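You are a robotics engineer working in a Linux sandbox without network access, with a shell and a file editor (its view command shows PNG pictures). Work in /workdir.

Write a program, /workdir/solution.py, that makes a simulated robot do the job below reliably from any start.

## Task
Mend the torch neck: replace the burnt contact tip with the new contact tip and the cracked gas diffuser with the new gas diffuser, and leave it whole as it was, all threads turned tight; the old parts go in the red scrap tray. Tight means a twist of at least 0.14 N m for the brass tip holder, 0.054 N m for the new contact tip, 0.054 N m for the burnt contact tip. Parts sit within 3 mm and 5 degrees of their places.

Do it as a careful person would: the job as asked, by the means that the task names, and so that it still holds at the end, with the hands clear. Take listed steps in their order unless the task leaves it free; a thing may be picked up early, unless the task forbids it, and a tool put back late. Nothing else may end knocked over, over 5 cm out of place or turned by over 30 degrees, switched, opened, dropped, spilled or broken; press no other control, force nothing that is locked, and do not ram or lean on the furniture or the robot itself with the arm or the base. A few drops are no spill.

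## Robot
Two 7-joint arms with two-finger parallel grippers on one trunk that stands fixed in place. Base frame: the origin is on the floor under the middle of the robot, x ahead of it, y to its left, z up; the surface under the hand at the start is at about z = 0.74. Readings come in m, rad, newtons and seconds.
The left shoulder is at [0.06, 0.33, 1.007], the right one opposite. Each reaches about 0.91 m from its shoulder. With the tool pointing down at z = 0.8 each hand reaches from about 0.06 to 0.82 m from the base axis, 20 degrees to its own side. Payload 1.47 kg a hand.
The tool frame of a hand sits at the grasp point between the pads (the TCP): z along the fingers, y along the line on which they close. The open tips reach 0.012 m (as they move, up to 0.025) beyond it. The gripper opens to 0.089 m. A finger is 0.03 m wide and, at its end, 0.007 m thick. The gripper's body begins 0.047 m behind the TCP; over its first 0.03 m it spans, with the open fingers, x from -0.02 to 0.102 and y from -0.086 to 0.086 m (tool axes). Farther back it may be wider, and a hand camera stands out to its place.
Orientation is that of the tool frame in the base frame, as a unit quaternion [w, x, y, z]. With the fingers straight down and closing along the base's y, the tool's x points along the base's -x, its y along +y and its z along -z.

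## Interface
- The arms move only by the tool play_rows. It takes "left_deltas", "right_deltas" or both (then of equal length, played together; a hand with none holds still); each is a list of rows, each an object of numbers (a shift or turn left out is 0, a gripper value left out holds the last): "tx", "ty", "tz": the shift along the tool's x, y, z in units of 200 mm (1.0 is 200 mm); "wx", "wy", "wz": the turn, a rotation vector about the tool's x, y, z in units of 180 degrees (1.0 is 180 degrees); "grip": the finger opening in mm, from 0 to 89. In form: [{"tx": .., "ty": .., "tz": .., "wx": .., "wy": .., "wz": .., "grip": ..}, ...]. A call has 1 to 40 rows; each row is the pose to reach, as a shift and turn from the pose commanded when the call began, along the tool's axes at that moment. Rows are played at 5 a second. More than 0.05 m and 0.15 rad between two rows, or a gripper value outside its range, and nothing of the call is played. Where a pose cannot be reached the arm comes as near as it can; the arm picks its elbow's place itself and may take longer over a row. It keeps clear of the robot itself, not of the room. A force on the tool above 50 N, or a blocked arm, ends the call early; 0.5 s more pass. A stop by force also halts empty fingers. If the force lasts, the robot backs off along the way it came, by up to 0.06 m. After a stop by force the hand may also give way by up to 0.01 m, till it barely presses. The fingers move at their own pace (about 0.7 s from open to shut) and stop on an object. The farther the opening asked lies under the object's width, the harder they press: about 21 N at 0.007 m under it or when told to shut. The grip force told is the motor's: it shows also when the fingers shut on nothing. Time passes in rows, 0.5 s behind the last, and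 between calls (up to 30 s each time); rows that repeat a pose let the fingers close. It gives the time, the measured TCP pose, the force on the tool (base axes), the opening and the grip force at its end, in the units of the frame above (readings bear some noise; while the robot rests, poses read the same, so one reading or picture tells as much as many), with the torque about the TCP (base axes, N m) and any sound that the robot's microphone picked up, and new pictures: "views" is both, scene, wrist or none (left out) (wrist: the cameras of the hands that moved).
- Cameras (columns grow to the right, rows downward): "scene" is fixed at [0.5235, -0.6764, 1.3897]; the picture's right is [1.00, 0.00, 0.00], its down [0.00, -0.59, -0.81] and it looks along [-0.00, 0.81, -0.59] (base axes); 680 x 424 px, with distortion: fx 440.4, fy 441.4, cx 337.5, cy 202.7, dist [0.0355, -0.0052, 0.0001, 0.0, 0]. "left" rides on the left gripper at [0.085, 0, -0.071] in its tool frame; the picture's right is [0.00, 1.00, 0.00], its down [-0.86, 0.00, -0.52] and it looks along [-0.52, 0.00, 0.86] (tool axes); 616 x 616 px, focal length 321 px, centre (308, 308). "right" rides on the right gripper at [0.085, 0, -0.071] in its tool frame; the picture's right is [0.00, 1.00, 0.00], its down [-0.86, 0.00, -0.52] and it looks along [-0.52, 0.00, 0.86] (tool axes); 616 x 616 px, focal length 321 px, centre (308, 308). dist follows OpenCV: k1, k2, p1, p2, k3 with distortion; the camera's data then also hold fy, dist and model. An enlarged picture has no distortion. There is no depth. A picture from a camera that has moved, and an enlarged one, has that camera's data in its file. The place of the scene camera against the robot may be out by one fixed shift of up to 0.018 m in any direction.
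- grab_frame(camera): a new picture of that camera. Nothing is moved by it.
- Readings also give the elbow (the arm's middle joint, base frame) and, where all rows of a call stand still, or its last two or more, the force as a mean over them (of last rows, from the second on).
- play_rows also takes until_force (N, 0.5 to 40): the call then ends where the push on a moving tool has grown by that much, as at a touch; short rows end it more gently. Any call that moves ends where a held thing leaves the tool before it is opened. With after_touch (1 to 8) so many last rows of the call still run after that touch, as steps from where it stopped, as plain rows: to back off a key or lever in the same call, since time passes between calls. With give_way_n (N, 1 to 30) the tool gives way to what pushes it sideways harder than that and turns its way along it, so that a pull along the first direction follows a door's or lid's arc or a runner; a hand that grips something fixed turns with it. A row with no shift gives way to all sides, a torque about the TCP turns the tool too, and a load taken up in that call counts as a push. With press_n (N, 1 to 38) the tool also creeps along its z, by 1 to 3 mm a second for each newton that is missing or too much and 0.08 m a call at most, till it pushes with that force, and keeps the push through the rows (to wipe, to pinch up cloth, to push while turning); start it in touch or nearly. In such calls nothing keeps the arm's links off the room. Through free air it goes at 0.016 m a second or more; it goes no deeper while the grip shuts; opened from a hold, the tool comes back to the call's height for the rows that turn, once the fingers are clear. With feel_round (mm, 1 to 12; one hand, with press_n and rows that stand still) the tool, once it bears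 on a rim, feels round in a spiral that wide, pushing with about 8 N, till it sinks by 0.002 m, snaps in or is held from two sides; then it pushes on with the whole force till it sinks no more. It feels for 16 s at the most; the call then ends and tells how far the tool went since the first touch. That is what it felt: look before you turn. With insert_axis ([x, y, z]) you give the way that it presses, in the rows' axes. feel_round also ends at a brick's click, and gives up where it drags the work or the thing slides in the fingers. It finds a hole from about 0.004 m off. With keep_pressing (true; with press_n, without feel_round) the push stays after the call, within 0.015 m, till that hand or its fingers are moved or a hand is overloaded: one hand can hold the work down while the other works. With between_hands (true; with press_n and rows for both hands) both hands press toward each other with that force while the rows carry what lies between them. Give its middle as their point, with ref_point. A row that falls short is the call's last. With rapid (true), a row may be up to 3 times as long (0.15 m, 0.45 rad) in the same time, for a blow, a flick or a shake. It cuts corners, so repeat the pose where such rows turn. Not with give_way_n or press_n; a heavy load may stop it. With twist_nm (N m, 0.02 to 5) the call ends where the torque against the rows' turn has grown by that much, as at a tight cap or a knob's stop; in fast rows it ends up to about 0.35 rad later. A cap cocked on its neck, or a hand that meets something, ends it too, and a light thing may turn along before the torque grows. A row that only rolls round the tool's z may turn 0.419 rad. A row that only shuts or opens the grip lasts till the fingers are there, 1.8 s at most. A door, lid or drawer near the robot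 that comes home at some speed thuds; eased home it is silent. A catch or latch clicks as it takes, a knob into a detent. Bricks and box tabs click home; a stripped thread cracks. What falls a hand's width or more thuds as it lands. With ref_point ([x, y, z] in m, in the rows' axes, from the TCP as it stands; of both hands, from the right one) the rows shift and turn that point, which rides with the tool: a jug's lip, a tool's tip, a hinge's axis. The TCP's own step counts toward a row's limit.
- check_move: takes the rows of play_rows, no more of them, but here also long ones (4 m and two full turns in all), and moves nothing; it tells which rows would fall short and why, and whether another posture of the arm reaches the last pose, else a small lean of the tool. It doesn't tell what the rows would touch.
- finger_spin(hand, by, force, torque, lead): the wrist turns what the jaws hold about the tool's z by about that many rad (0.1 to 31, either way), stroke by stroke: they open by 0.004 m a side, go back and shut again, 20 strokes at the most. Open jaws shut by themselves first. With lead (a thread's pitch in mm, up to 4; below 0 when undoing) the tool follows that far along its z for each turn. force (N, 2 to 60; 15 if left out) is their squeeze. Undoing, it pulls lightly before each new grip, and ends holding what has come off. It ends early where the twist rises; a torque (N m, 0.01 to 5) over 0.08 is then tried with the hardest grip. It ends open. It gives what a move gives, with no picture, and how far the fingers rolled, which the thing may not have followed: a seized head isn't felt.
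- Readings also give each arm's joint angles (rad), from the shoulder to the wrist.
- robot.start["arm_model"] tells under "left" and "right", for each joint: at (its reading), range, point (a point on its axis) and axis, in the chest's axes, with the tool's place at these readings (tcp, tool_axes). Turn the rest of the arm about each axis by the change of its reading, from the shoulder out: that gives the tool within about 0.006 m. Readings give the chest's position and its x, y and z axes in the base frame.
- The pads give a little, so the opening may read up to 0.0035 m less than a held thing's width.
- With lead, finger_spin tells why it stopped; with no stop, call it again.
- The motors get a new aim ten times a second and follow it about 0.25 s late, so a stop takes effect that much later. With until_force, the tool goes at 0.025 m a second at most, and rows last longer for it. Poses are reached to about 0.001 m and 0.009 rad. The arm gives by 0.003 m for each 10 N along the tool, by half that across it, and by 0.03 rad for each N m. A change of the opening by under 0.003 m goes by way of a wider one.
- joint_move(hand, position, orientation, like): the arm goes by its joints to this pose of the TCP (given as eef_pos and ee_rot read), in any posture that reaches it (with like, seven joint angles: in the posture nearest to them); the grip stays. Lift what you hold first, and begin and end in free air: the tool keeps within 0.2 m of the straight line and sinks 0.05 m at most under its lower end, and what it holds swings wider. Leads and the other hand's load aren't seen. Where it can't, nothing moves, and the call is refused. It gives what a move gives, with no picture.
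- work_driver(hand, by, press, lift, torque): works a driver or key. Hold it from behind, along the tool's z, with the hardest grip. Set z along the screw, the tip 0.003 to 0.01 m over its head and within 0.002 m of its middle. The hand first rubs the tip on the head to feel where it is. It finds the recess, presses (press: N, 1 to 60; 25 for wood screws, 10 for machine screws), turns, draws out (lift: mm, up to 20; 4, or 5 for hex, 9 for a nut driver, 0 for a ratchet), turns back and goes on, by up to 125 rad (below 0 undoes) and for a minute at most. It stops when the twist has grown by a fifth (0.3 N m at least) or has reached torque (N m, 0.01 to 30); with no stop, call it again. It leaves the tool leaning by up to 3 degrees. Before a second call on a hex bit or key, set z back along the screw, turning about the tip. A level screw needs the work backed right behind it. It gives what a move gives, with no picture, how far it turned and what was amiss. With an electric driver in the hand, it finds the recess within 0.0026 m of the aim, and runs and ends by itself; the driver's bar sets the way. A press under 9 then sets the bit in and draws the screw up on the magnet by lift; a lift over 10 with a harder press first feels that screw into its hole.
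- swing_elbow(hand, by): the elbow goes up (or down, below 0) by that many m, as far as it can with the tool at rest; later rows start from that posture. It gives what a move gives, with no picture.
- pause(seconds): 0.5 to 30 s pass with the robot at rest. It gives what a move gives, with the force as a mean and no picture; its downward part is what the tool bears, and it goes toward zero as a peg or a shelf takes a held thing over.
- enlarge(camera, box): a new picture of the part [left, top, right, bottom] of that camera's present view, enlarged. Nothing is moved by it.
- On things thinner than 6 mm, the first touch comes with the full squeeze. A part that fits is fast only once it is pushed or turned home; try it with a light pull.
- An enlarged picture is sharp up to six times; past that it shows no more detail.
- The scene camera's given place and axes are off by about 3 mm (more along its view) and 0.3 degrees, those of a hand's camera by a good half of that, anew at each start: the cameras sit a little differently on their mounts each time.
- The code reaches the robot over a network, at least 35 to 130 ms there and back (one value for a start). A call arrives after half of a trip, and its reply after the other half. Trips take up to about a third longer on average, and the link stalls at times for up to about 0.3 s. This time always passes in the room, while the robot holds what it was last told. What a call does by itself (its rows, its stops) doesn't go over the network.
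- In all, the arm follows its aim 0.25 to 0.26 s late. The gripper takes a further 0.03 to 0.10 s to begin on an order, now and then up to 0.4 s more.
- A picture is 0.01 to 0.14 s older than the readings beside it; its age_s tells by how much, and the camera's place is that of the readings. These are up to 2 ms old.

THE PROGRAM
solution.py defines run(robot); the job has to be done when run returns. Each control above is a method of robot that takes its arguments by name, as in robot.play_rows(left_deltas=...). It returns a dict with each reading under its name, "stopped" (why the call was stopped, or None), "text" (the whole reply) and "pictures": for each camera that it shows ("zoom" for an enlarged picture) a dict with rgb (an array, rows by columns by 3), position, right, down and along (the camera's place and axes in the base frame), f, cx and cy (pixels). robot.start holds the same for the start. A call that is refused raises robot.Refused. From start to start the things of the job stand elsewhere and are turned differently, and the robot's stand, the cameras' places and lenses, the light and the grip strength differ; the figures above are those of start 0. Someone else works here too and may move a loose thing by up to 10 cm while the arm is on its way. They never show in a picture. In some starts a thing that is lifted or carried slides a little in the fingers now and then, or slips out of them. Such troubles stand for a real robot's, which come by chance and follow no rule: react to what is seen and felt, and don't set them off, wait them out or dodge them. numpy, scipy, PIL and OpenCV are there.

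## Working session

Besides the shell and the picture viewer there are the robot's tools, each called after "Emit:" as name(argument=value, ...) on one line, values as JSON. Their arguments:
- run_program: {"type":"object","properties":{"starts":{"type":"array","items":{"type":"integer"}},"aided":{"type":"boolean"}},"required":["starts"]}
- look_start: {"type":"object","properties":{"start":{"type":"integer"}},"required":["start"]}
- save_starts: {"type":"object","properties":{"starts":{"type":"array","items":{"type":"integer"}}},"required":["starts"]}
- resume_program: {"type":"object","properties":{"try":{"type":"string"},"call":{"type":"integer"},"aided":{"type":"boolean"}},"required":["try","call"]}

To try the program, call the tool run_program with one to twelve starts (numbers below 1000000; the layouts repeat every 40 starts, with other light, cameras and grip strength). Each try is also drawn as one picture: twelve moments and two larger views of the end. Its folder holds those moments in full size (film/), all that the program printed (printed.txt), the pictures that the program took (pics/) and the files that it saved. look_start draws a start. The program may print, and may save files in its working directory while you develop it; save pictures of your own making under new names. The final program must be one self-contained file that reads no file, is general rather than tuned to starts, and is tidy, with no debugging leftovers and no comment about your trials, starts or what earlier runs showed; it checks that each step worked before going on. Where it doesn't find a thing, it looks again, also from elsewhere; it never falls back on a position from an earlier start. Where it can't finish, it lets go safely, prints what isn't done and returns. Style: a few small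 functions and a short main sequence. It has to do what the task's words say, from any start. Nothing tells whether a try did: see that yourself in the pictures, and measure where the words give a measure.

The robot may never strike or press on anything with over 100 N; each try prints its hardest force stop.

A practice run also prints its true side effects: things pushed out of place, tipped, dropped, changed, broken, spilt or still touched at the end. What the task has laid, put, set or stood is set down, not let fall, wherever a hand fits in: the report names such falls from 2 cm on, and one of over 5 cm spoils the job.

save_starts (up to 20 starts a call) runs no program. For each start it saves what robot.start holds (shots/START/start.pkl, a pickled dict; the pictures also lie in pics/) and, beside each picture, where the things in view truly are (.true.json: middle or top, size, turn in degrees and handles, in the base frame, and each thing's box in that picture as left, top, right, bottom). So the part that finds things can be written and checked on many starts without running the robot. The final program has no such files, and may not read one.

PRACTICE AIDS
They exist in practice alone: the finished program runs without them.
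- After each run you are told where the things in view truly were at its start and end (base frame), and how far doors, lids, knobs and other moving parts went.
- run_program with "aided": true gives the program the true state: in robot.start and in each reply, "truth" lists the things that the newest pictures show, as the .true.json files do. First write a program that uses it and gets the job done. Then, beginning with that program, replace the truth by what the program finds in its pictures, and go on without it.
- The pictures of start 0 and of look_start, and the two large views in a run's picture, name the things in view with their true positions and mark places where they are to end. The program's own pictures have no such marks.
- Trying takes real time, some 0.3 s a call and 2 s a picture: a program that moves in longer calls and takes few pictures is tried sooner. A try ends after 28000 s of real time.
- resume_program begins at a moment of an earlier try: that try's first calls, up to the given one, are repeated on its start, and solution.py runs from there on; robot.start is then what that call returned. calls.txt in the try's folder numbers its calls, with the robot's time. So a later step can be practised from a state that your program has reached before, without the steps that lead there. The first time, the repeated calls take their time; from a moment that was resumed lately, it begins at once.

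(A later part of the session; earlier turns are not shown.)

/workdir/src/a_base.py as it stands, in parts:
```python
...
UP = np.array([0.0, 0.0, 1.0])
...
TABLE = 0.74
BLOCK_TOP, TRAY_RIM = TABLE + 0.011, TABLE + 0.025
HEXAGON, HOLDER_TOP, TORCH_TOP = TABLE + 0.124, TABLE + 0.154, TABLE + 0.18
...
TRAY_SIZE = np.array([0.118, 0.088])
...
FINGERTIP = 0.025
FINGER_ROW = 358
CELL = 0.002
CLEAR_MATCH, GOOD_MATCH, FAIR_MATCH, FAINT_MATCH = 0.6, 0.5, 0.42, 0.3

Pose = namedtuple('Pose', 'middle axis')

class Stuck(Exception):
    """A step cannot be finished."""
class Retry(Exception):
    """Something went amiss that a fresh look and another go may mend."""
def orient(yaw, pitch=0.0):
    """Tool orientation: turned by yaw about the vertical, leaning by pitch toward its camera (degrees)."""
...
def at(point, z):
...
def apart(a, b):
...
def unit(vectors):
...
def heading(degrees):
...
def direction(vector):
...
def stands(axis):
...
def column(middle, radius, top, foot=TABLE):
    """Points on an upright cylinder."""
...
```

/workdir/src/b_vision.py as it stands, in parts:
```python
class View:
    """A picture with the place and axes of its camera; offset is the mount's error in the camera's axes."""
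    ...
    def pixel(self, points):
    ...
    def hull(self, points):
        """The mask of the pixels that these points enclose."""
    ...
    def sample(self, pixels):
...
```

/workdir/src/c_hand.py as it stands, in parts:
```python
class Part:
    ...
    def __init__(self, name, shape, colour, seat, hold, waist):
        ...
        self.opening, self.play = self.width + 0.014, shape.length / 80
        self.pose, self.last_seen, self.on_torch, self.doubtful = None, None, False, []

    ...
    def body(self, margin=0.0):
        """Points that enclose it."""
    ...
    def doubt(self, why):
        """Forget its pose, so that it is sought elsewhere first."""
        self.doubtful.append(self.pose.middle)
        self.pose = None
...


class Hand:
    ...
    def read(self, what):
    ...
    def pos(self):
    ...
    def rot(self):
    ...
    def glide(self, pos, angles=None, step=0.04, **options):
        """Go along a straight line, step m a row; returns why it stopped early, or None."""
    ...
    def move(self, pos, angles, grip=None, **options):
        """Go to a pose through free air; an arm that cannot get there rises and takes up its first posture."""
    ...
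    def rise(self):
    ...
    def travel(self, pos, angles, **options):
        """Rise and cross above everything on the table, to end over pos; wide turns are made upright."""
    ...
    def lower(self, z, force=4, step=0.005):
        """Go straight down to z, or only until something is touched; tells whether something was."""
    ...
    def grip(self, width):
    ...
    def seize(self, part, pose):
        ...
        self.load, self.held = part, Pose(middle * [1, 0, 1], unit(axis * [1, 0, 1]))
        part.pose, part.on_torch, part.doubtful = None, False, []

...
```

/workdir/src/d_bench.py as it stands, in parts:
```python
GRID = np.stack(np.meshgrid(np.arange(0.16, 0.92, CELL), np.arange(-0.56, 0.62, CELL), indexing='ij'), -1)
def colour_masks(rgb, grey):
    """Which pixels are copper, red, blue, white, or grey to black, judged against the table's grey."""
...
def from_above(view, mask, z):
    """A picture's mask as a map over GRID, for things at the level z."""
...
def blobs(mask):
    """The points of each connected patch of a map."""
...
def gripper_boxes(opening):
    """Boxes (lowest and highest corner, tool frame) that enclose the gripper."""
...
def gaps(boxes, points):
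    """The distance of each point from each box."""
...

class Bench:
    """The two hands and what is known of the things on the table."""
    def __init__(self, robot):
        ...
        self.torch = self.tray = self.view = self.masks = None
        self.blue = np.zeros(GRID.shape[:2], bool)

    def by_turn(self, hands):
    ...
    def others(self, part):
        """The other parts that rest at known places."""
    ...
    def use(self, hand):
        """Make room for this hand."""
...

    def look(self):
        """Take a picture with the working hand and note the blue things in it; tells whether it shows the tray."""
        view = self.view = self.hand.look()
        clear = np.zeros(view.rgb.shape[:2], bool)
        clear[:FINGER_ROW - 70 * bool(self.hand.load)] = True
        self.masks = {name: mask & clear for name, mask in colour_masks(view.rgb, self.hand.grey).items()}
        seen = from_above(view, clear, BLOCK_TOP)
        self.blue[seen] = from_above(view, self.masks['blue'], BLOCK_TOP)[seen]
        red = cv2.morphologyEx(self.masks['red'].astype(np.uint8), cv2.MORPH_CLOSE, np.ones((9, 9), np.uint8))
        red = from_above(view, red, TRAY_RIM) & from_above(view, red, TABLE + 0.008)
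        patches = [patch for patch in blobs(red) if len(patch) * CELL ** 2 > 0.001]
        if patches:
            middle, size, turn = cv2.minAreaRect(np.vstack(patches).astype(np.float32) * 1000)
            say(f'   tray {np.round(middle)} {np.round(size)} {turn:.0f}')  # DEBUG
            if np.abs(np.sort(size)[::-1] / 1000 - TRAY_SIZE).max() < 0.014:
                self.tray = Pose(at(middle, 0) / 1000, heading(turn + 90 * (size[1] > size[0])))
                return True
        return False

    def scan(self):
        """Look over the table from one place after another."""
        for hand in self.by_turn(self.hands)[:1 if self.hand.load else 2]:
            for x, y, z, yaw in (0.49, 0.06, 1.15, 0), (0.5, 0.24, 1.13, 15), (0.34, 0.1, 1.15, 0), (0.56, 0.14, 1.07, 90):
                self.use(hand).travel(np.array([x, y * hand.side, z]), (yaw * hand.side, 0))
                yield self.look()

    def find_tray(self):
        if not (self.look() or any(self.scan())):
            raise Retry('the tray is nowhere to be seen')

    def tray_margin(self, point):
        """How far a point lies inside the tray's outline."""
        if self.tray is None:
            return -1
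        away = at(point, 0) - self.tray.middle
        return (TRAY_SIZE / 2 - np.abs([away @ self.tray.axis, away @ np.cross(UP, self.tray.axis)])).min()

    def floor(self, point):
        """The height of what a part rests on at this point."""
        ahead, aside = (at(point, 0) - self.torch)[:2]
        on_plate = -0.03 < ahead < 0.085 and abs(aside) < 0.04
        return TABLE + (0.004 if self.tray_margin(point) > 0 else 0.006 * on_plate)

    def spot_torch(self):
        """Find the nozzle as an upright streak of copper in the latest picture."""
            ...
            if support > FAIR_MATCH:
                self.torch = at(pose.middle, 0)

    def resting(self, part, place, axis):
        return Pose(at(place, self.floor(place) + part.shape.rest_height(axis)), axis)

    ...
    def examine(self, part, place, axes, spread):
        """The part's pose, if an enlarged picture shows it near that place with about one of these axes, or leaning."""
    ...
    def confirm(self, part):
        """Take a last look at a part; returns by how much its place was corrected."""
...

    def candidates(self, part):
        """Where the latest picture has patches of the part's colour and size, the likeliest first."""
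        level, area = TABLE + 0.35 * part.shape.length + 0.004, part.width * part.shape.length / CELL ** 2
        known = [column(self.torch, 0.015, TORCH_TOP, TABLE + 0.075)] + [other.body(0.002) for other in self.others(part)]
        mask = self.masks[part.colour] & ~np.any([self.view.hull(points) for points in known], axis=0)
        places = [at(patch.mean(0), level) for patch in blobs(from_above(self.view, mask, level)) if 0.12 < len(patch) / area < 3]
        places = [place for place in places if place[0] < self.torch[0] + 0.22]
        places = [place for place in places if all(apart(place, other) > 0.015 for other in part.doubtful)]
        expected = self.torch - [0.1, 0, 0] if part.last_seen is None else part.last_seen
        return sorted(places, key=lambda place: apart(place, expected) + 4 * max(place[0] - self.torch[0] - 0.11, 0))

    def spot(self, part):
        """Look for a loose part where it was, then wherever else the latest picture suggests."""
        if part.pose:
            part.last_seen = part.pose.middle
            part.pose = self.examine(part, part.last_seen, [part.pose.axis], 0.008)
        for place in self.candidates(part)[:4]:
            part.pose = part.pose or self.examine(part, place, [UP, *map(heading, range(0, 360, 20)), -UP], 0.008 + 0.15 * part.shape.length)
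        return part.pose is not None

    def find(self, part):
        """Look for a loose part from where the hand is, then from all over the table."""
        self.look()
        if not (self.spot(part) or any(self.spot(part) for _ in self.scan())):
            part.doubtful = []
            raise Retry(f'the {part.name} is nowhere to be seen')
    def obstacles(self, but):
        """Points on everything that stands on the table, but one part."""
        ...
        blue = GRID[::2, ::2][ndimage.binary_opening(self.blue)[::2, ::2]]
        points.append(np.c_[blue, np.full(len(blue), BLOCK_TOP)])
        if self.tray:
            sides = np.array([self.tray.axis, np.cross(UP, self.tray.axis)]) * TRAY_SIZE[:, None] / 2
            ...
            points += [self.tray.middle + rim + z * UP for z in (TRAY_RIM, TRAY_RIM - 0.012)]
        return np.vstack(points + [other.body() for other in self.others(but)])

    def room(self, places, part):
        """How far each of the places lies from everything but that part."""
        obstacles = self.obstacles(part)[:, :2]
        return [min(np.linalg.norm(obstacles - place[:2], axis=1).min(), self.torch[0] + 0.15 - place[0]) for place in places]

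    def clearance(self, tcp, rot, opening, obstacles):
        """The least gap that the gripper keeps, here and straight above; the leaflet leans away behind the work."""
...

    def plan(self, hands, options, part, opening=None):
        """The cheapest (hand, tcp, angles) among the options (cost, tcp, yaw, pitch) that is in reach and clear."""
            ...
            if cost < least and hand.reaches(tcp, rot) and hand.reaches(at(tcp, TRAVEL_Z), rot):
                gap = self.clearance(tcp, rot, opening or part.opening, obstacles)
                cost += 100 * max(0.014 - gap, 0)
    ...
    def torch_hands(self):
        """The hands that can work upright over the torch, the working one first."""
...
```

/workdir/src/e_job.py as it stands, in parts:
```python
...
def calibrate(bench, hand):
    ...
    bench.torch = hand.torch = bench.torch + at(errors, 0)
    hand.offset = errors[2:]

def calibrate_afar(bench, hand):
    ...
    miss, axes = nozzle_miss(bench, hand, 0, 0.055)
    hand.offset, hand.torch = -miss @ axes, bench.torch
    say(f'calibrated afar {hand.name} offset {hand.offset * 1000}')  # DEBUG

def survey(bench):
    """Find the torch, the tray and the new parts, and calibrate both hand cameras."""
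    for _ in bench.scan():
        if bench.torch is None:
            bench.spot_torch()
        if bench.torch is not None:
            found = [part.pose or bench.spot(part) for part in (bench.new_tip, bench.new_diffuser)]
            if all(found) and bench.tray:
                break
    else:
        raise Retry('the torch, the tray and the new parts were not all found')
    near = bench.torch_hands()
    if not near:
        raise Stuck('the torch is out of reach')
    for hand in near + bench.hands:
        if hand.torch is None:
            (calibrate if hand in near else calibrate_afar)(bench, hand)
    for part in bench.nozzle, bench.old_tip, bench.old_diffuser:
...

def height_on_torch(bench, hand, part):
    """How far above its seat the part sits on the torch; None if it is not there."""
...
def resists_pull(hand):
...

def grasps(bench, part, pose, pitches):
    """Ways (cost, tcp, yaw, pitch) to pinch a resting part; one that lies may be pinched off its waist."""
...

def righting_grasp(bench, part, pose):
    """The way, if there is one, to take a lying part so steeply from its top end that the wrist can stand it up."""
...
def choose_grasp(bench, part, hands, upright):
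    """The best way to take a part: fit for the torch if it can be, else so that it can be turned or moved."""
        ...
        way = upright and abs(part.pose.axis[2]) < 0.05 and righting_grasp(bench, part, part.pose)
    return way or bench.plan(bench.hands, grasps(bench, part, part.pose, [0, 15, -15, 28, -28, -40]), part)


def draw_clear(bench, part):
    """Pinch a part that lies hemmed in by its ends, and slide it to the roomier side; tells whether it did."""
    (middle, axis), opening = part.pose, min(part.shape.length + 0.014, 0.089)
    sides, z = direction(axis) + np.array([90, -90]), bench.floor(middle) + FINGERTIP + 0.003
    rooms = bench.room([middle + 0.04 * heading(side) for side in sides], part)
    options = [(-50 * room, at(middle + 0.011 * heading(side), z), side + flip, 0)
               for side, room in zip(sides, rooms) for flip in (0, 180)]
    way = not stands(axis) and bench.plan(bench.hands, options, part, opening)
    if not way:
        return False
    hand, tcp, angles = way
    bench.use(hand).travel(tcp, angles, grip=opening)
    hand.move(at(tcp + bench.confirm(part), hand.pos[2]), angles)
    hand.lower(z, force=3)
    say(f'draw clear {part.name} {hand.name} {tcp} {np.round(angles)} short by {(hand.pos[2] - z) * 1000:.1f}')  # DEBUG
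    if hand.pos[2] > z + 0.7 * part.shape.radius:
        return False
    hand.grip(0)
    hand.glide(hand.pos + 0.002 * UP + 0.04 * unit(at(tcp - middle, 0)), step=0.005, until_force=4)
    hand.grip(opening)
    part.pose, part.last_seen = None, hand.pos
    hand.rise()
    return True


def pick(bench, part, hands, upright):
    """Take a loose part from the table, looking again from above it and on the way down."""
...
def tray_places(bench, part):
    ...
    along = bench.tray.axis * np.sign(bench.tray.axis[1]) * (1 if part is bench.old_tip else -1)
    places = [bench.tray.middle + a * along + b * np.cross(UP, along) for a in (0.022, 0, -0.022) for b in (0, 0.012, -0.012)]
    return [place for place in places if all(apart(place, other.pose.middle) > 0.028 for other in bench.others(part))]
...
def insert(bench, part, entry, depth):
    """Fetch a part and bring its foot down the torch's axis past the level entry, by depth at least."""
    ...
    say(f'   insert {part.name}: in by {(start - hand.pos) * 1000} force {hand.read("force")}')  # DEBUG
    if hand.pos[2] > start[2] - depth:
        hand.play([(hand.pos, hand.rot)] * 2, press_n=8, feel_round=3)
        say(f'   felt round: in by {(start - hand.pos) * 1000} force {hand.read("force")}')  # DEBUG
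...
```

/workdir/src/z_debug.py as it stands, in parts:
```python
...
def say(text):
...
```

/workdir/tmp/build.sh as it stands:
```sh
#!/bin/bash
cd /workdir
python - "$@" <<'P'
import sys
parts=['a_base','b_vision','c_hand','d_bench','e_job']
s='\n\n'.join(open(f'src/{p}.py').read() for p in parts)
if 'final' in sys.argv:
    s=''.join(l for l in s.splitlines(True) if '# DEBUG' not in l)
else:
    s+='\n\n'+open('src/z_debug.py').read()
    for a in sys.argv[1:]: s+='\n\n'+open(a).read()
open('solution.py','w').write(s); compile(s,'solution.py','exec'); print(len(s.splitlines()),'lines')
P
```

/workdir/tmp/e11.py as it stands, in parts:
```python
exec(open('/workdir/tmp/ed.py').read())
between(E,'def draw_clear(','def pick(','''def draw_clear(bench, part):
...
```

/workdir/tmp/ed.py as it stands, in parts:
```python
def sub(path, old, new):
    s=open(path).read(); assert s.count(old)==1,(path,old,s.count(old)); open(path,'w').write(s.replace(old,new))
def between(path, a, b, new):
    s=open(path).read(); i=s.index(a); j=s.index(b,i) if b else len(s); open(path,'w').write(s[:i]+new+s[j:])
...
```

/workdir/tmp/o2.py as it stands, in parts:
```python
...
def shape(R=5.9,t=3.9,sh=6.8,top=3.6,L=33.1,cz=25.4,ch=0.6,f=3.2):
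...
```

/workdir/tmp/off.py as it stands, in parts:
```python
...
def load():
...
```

View /workdir/tmp/a.png

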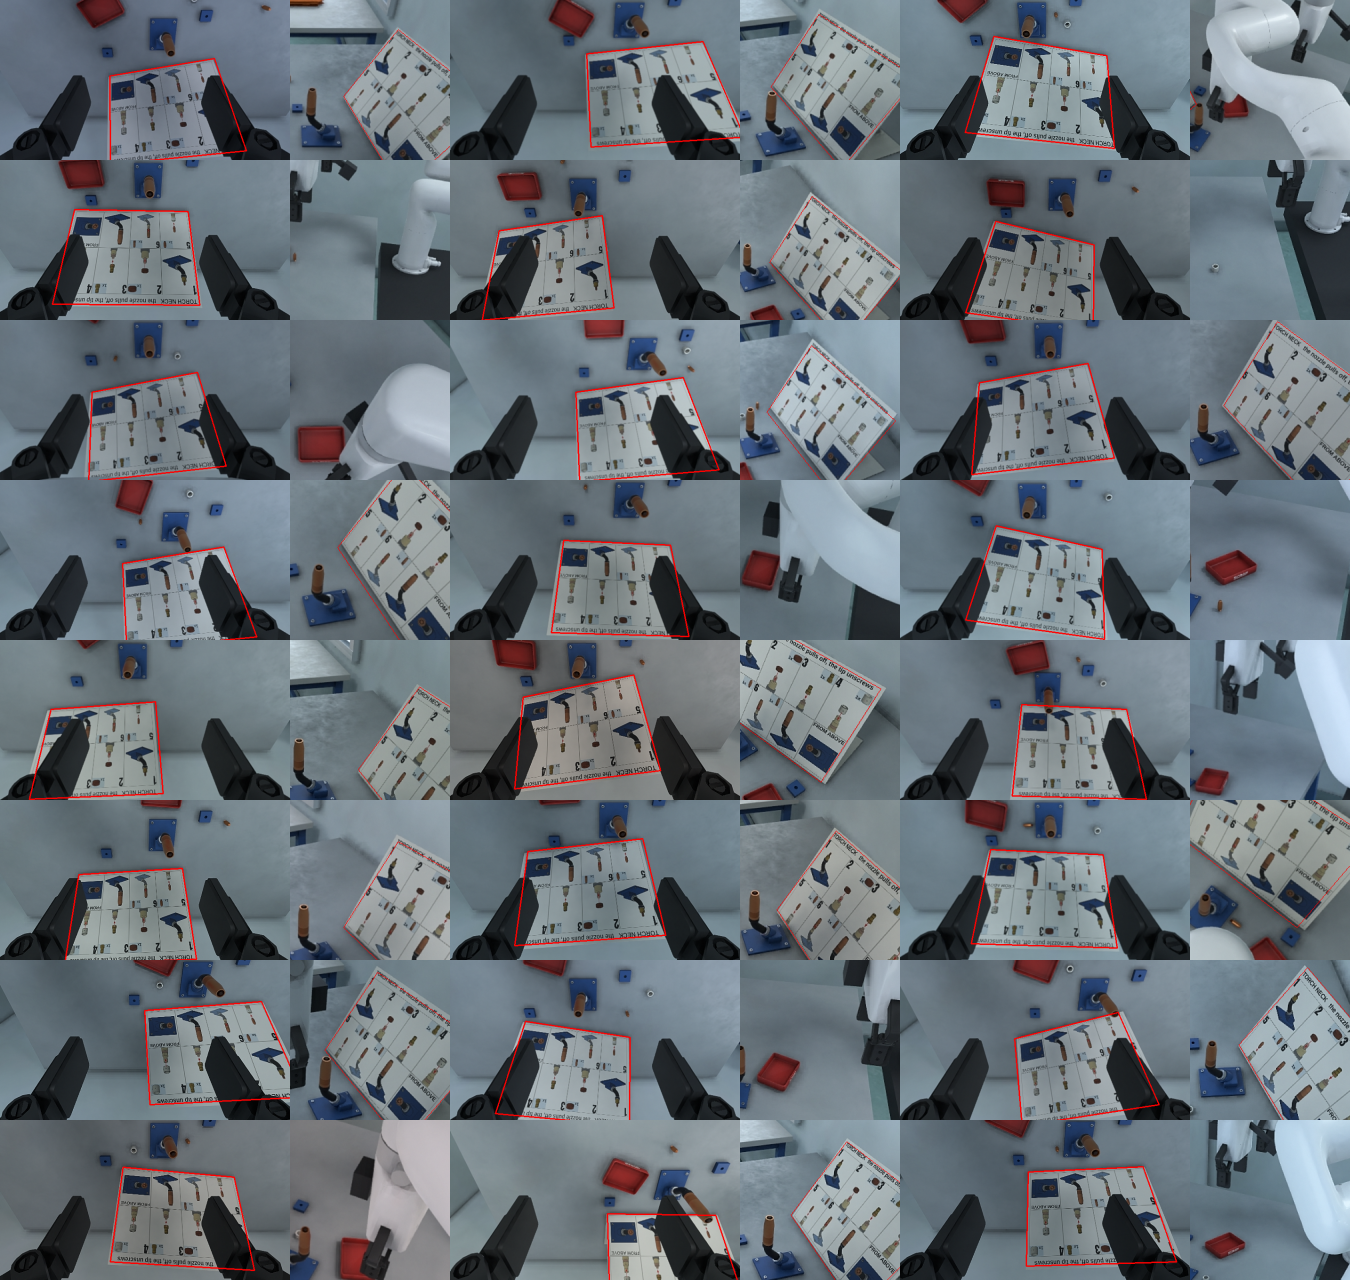

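```bash
cd /workdir; cat > tmp/e12.py <<'P'
exec(open('/workdir/tmp/ed.py').read())
sub(A,'BLOCK_TOP, TRAY_RIM = TABLE + 0.011, TABLE + 0.025','PLATE_TOP, BLOCK_TOP, TRAY_RIM = TABLE + 0.006, TABLE + 0.011, TABLE + 0.025')
sub(A,'CELL = 0.002\n','CELL = 0.002\nLEANS = (0, 15, -15, 28, -28, -40)\nMISSES = 3\n')
sub(C,"self.pose, self.last_seen, self.on_torch, self.doubtful = None, None, False, []","self.pose, self.last_seen, self.on_torch, self.misses = None, None, False, []")
sub(C,"self.doubtful.append(self.pose.middle)","self.misses += [self.pose.middle] * MISSES")
sub(C,"part.pose, part.on_torch, part.doubtful = None, False, []","part.pose, part.on_torch, part.misses = None, False, []")
sub(D,"        self.blue = np.zeros(GRID.shape[:2], bool)\n","        self.blue, self.leaflet, self.leaflet_match = np.zeros(GRID.shape[:2], bool), [], FAINT_MATCH\n")
between(D,'    def look(self):','    def scan(self):','''    def look(self):
        """Take a picture with the working hand and note what stands in the way; tells whether it shows the tray."""
        view = self.view = self.hand.look()
        clear = np.zeros(view.rgb.shape[:2], bool)
        clear[:FINGER_ROW - 70 * bool(self.hand.load)] = True
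        self.masks = {name: mask & clear for name, mask in colour_masks(view.rgb, self.hand.grey).items()}
        seen = from_above(view, clear, PLATE_TOP)
        self.blue[seen] = from_above(view, self.masks['blue'], PLATE_TOP)[seen]
        if self.torch is not None and self.leaflet_match < 0.95:
            self.spot_leaflet()
        return self.spot_tray()

    def spot_leaflet(self):
        """Find the leaflet that leans behind the torch by its foot, the line where table gives way to paper."""
        sheet = np.array(list(product(np.arange(-0.216, 0.22, 0.008), np.arange(0, 0.26, 0.008))))
        for ahead, turn in product(np.arange(0.08, 0.28, 0.002), range(-22, 23)):
            back, along = heading(turn), heading(turn + 90)
            foot = self.torch + [ahead, 0, TABLE] + np.outer(np.arange(-0.4, 0.4, 0.01), along)
            table, paper = self.view.sample(self.view.pixel([foot, foot + 0.006 * back])).sum(2)
            matches = ndimage.uniform_filter1d(np.clip(paper - table - 1, -2, 3) / 3, 42, mode='constant')
            if matches.max() > self.leaflet_match:
                self.leaflet_match = matches.max()
                self.leaflet = [foot[matches.argmax()] + sheet @ [along, UP + 0.65 * back]]

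    def spot_tray(self):
        red = cv2.morphologyEx(self.masks['red'].astype(np.uint8), cv2.MORPH_CLOSE, np.ones((9, 9), np.uint8))
        red = from_above(self.view, red, TRAY_RIM) & from_above(self.view, red, TABLE + 0.008)
        patches = [patch for patch in blobs(red) if len(patch) * CELL ** 2 > 0.001]
        if patches:
            middle, size, turn = cv2.minAreaRect(np.vstack(patches).astype(np.float32) * 1000)
            say(f'   tray {np.round(middle)} {np.round(size)} {turn:.0f} leaflet {self.leaflet_match:.2f}')  # DEBUG
            if np.abs(np.sort(size)[::-1] / 1000 - TRAY_SIZE).max() < 0.014:
                self.tray = Pose(at(middle, 0) / 1000, heading(turn + 90 * (size[1] > size[0])))
                return True
        return False

''')
sub(D,'''        on_plate = -0.03 < ahead < 0.085 and abs(aside) < 0.04
        return TABLE + (0.004 if self.tray_margin(point) > 0 else 0.006 * on_plate)''','''        if -0.028 < ahead < 0.09 and abs(aside) < 0.044:
            return PLATE_TOP
        return TABLE + 0.004 * (self.tray_margin(point) > 0)''')
sub(D,'''                self.torch = at(pose.middle, 0)
''','''                self.torch = at(pose.middle, 0)
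                return True
        return False
''')
between(D,'    def candidates(self, part):','    def find(self, part):','''    def candidates(self, part):
        """Where the latest picture has patches of the part's colour and size, the likeliest first."""
        level, area = TABLE + 0.35 * part.shape.length + 0.004, part.width * part.shape.length / CELL ** 2
        known = [column(self.torch, 0.015, TORCH_TOP, TABLE + 0.075)] + [other.body(0.002) for other in self.others(part)]
        mask = self.masks[part.colour] & ~np.any([self.view.hull(points) for points in known + self.leaflet], axis=0)
        places = [at(patch.mean(0), level) for patch in blobs(from_above(self.view, mask, level)) if 0.12 < len(patch) / area < 3]
        expected = self.torch - [0.1, 0, 0] if part.last_seen is None else part.last_seen
        misses = [sum(apart(place, miss) < 0.015 for miss in part.misses) for place in places]
        order = np.argsort([apart(place, expected) + 0.1 * count for place, count in zip(places, misses)])
        return [places[i] for i in order if misses[i] < MISSES]

    def spot(self, part):
        """Look for a loose part where it was, then wherever else the latest picture suggests."""
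        if part.pose:
            part.last_seen = part.pose.middle
            part.pose = self.examine(part, part.last_seen, [part.pose.axis], 0.008)
        for place in self.candidates(part)[:4]:
            if part.pose is None:
                axes = [UP, *map(heading, range(0, 360, 20)), -UP]
                part.pose = self.examine(part, place, axes, 0.008 + 0.15 * part.shape.length)
                part.misses += [] if part.pose else [place]
        return part.pose is not None

''')
sub(D,"part.doubtful = []","part.misses = []")
sub(D,'''        points.append(np.c_[blue, np.full(len(blue), BLOCK_TOP)])
''','''        on_plate = np.linalg.norm(blue - self.torch[:2] - [0.03, 0], axis=1) < 0.09
        points.append(np.c_[blue, np.where(on_plate, PLATE_TOP, BLOCK_TOP)])
''')
sub(D,"return np.vstack(points + [other.body() for other in self.others(but)])","return np.vstack(points + self.leaflet + [other.body() for other in self.others(but)])")
sub(D,"return [min(np.linalg.norm(obstacles - place[:2], axis=1).min(), self.torch[0] + 0.15 - place[0]) for place in places]","return [np.linalg.norm(obstacles - place[:2], axis=1).min() for place in places]")
between(D,'    def clearance(','    def plan(','')
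sub(D,'''class Bench:''','''def clearance(tcp, rot, opening, obstacles):
    """The least gap that the gripper keeps from the obstacles, and its body from the table."""
    boxes = gripper_boxes(opening)
    local = rot.inv().apply(obstacles[np.linalg.norm((obstacles - tcp)[:, :2], axis=1) < 0.25] - tcp)
    corners = tcp + rot.apply([corner for box in boxes[6:] for corner in product(*box.T)])
    return min(gaps(boxes, local).min(initial=1), corners[:, 2].min() - TABLE)


class Bench:''')
sub(D,"gap = self.clearance(","gap = clearance(")
between(E,'def survey(bench):','def height_on_torch','''def survey(bench):
    """Find the torch, the tray and the new parts, and calibrate both hand cameras."""
    if not any(bench.spot_torch() for _ in bench.scan()):
        raise Retry('the torch is nowhere to be seen')
    bench.find_tray()
    bench.find(bench.new_tip)
    bench.find(bench.new_diffuser)
    near = bench.torch_hands()
    if not near:
        raise Stuck('the torch is out of reach')
    for hand in near + [hand for hand in bench.hands if hand not in near]:
        (calibrate if hand in near else calibrate_afar)(bench, hand)
    for part in bench.nozzle, bench.old_tip, bench.old_diffuser:
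        part.on_torch = True


''')
sub(E,"hand.offset = errors[2:]","hand.offset = hand.offset + errors[2:]")
sub(E,"hand.offset, hand.torch = -miss @ axes, bench.torch","hand.offset, hand.torch = hand.offset - miss @ axes, bench.torch")
between(E,'def grasps(bench','def righting_grasp','''def pinches(point, depth, yaws, pitches, edges=(0, 0.01, -0.01)):
    """Ways (cost, tcp, yaw, pitch) to get a point between the pads, whose lowest corner is depth below it."""
    options = []
    for yaw, pitch, edge in product(yaws, pitches, edges):
        cos, sin, _ = np.abs(heading(pitch))
        inward = min(depth / max(2 * sin, 1e-6), 0.015)
        pinch = np.array([np.sign(pitch) * (0.015 - inward) + edge, 0, FINGERTIP - (depth - inward * sin) / cos])
        if not (edge and pitch):
            options.append((abs(pitch) / 12 + 50 * abs(edge), point - orient(yaw, pitch).apply(pinch), yaw, pitch))
    return options


def grasps(bench, part, pose, pitches):
    """Ways to pinch a resting part by its sides."""
    (middle, axis), shape = pose, part.shape
    if stands(axis):
        depth = 0.4 * (shape.length - part.hold)
        return pinches(at(middle, bench.floor(middle) + part.hold + depth), depth, range(0, 360, 15), pitches, [0])
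    waist = middle + (part.waist - shape.length / 2) * axis
    return pinches(waist, shape.radius - 0.0015, (direction(axis), direction(-axis)), pitches)


''')
sub(E,"grasps(bench, part, part.pose, [0, 15, -15, 28, -28, -40])","grasps(bench, part, part.pose, LEANS)")
between(E,'def draw_clear(','def pick(','''def draw_clear(bench, part):
    """Pinch a part that lies hemmed in by its ends, and slide it to the roomier side; tells whether it did."""
    (middle, axis), opening = part.pose, min(part.shape.length + 0.014, 0.089)
    sides = direction(axis) + np.array([90, -90])
    options = pinches(middle, part.shape.radius - 0.003, sides, LEANS + (-58,))
    way = not stands(axis) and bench.plan(bench.hands, options, part, opening)
    if not way:
        return False
    hand, tcp, angles = way
    bench.use(hand).travel(tcp, angles, grip=opening)
    hand.move(at(tcp + bench.confirm(part), hand.pos[2]), angles)
    hand.lower(tcp[2], force=3)
    say(f'draw clear {part.name} {hand.name} {tcp} {np.round(angles)} short by {(hand.pos[2] - tcp[2]) * 1000:.1f}')  # DEBUG
    if hand.pos[2] > tcp[2] + 0.7 * part.shape.radius:
        return False
    side = sides[np.argmax(bench.room([middle + 0.04 * heading(side) for side in sides], part))]
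    hand.grip(0)
    hand.glide(hand.pos + 0.002 * UP + 0.04 * heading(side), step=0.005, until_force=4)
    hand.grip(opening)
    part.pose, part.last_seen = None, hand.pos
    hand.rise()
    return True


''')
sub(E,"for a in (0.022, 0, -0.022) for b in (0, 0.012, -0.012)]","for a in (0.022, 0.032, 0, -0.022, -0.032) for b in (0, 0.012, -0.012)]")
sub(E,'''    if hand.pos[2] > start[2] - depth:
        hand.rise()''','''    if hand.pos[2] > start[2] - depth and not resists_pull(hand):
        hand.rise()''')
P
python tmp/e12.py && tmp/build.sh && cat > tmp/o10.py <<'P'
import sys; sys.path.insert(0,'/workdir/tmp')
import numpy as np, glob, json, pickle, cv2, time, types
s='\n\n'.join(open(f'/workdir/src/{p}.py').read() for p in ['a_base','b_vision','c_hand','d_bench','e_job'])
exec(''.join(l for l in s.splitlines(True) if '# DEBUG' not in l))
def make(s):
    start=pickle.load(open(f'shots/{s}/start.pkl','rb')); b=Bench(types.SimpleNamespace(start=start))
    t=json.load(open(glob.glob(f'shots/{s}/pics/*scene*.true.json')[0])); t=t if isinstance(t,list) else t['things']
    b.torch=at([x for x in t if x['name']=='copper nozzle'][0]['centre'],0)
    d=sorted(glob.glob(f'runs/0[12]?_start{s}'))[-1]
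    for f in sorted(glob.glob(d+'/pics/*_right.json'))[1:3]:
        j=json.load(open(f)); rgb=cv2.imread(f[:-4]+'png')
        v=View(dict({k:np.array(x) if isinstance(x,list) else x for k,x in j.items()},rgb=rgb[:,:,::-1].copy()))
        b.hand.look=lambda:v; b.hand.grey=np.median(v.rgb[100:358].reshape(-1,3),axis=0); b.look()
    return b
if __name__=='__main__':
    rng=np.random.default_rng(0); ims=[]; tot={}
    for s in (2,13,14,39,7,9):
        b=make(s)
        for part in (b.nozzle,b.new_tip,b.new_diffuser):
            ob=b.obstacles(part); low=ob[ob[:,2]<TABLE+0.03]
            im=np.full((330,400,3),255,np.uint8); px=lambda p:(int(200-(p[1]-b.torch[1])*700),int(170-(p[0]-b.torch[0])*700))
            for p in low: cv2.circle(im,px(p),1,(200,200,200),-1)
            n=0
            while n<60:
                place=b.torch+np.r_[rng.normal(0,0.1,2),0]; ax=heading(rng.uniform(0,360))
                if place[0]<0.3: continue
                if (place-b.leaflet[0][0])[:2]@unit((b.leaflet[0][1]-b.leaflet[0][0])[:2])>-0.005: continue
                pose=b.resting(part,place,ax); spine=pose.middle+np.outer(np.linspace(-.5,.5,9)*(part.shape.length-part.shape.radius),ax)
                near=low[low[:,2]>b.floor(place)+0.001]
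                dmin=np.linalg.norm(spine[:,None,:2]-near[None,:,:2],axis=2).min()-part.shape.radius
                if dmin<-0.001 or (n%2 and dmin>0.004): continue
                n+=1; part.pose=pose
                if choose_grasp(b,part,b.torch_hands(),True): r='side'
                else:
                    sides=direction(ax)+np.array([90,-90])
                    r='end' if b.plan(b.hands,pinches(pose.middle,part.shape.radius-0.003,sides,LEANS+(-58,)),part,min(part.shape.length+0.014,0.089)) else 'none'
                k=(part.name,'hug' if n%2==0 else 'free'); tot.setdefault(k,dict(side=0,end=0,none=0))[r]+=1
                cv2.line(im,px(spine[0]),px(spine[-1]),dict(side=(0,160,0),end=(255,100,0),none=(0,0,255))[r],3)
            part.pose=None; ims.append(im)
    for k in tot: print(k,tot[k])
    import off; off.sheet(ims[:12],3,'tmp/a.png')
P
time python tmp/o10.py
```

```text
1259 lines
('nozzle', 'free') {'side': 141, 'end': 32, 'none': 7}
('nozzle', 'hug') {'side': 92, 'end': 53, 'none': 35}
('new contact tip', 'free') {'side': 135, 'end': 16, 'none': 29}
('new contact tip', 'hug') {'side': 52, 'end': 30, 'none': 98}
('new gas diffuser', 'free') {'side': 118, 'end': 31, 'none': 31}
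('new gas diffuser', 'hug') {'side': 38, 'end': 27, 'none': 115}
real	0m47.207s
user	0m47.005s
sys	0m0.344s
```

View /workdir/tmp/a.png

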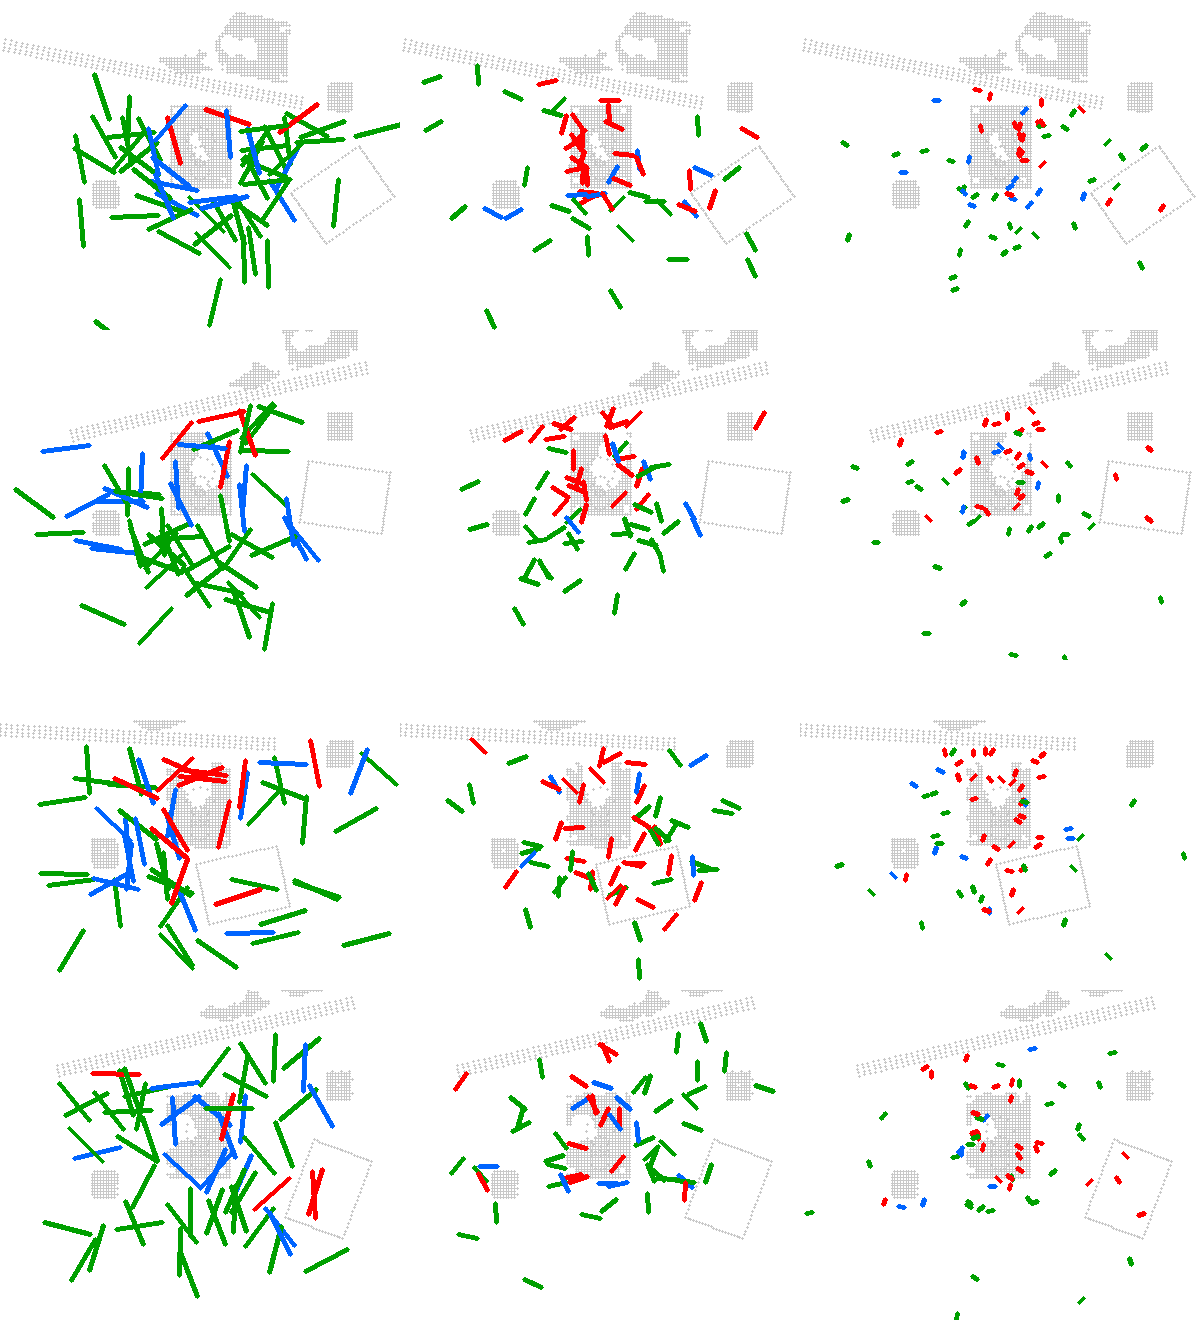

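```bash
cd /workdir; cat > tmp/e13.py <<'P'
exec(open('/workdir/tmp/ed.py').read())
sub(A,'LEANS = (0, 15, -15, 28, -28, -40)','LEANS = (0, 12, -12, 24, -24, 35, -35, -46, -58)')
sub(D,"np.where(on_plate, PLATE_TOP, BLOCK_TOP)])","np.where(on_plate, PLATE_TOP, BLOCK_TOP) - 0.002])")
sub(E,"LEANS + (-58,)","LEANS")
sub(E,'''    waist = middle + (part.waist - shape.length / 2) * axis
    return pinches(waist, shape.radius - 0.0015, (direction(axis), direction(-axis)), pitches)
''','''    point = middle + ((waist or part.waist) - shape.length / 2) * axis
    return pinches(point, shape.radius - 0.0015, (direction(axis), direction(-axis)), pitches)
''')
sub(E,"def grasps(bench, part, pose, pitches):","def grasps(bench, part, pose, pitches, waist=None):")
sub(E,'''    return way or bench.plan(bench.hands, grasps(bench, part, part.pose, LEANS), part)
''','''    for waist in part.waist, 0.3 * part.shape.length, 0.72 * part.shape.length:
        way = way or bench.plan(bench.hands, grasps(bench, part, part.pose, LEANS, waist), part)
    return way
''')
P
python tmp/e13.py; sed -i 's/LEANS+(-58,)/LEANS/' tmp/o10.py; python tmp/o10.py
```

```text
('nozzle', 'free') {'side': 158, 'end': 16, 'none': 6}
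('nozzle', 'hug') {'side': 130, 'end': 25, 'none': 25}
('new contact tip', 'free') {'side': 150, 'end': 11, 'none': 19}
('new contact tip', 'hug') {'side': 86, 'end': 31, 'none': 63}
('new gas diffuser', 'free') {'side': 145, 'end': 20, 'none': 15}
('new gas diffuser', 'hug') {'side': 68, 'end': 30, 'none': 82}
```

View /workdir/tmp/a.png

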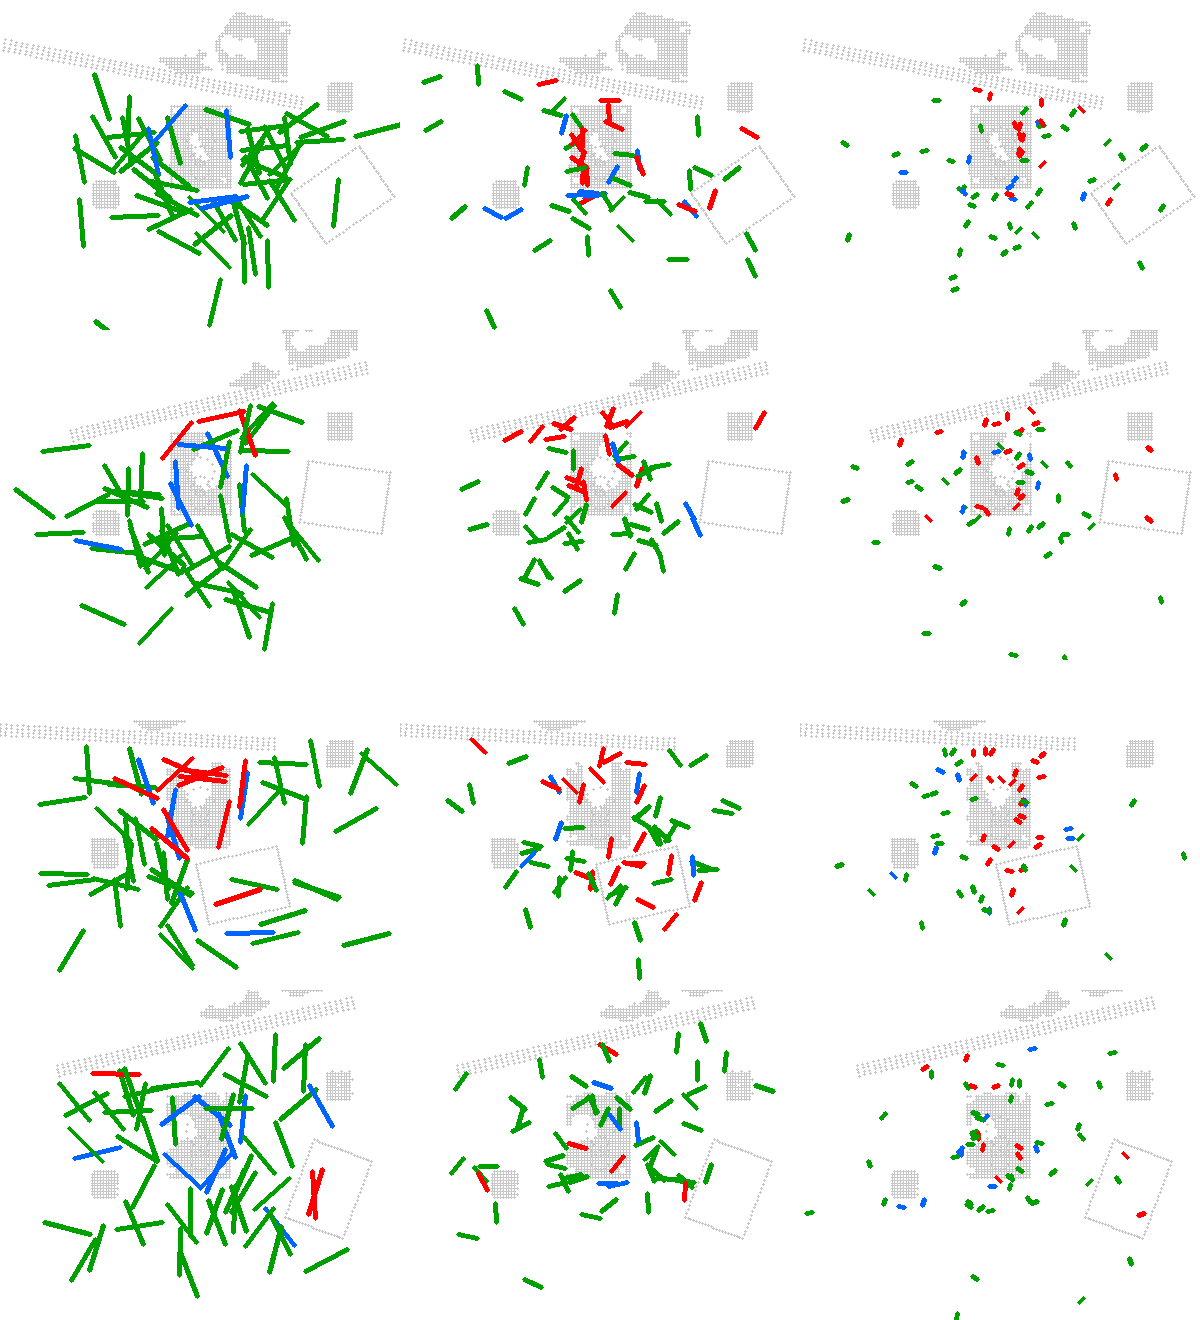

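```bash
cd /workdir; tmp/build.sh tmp/x5.py
```

```text
1289 lines
```

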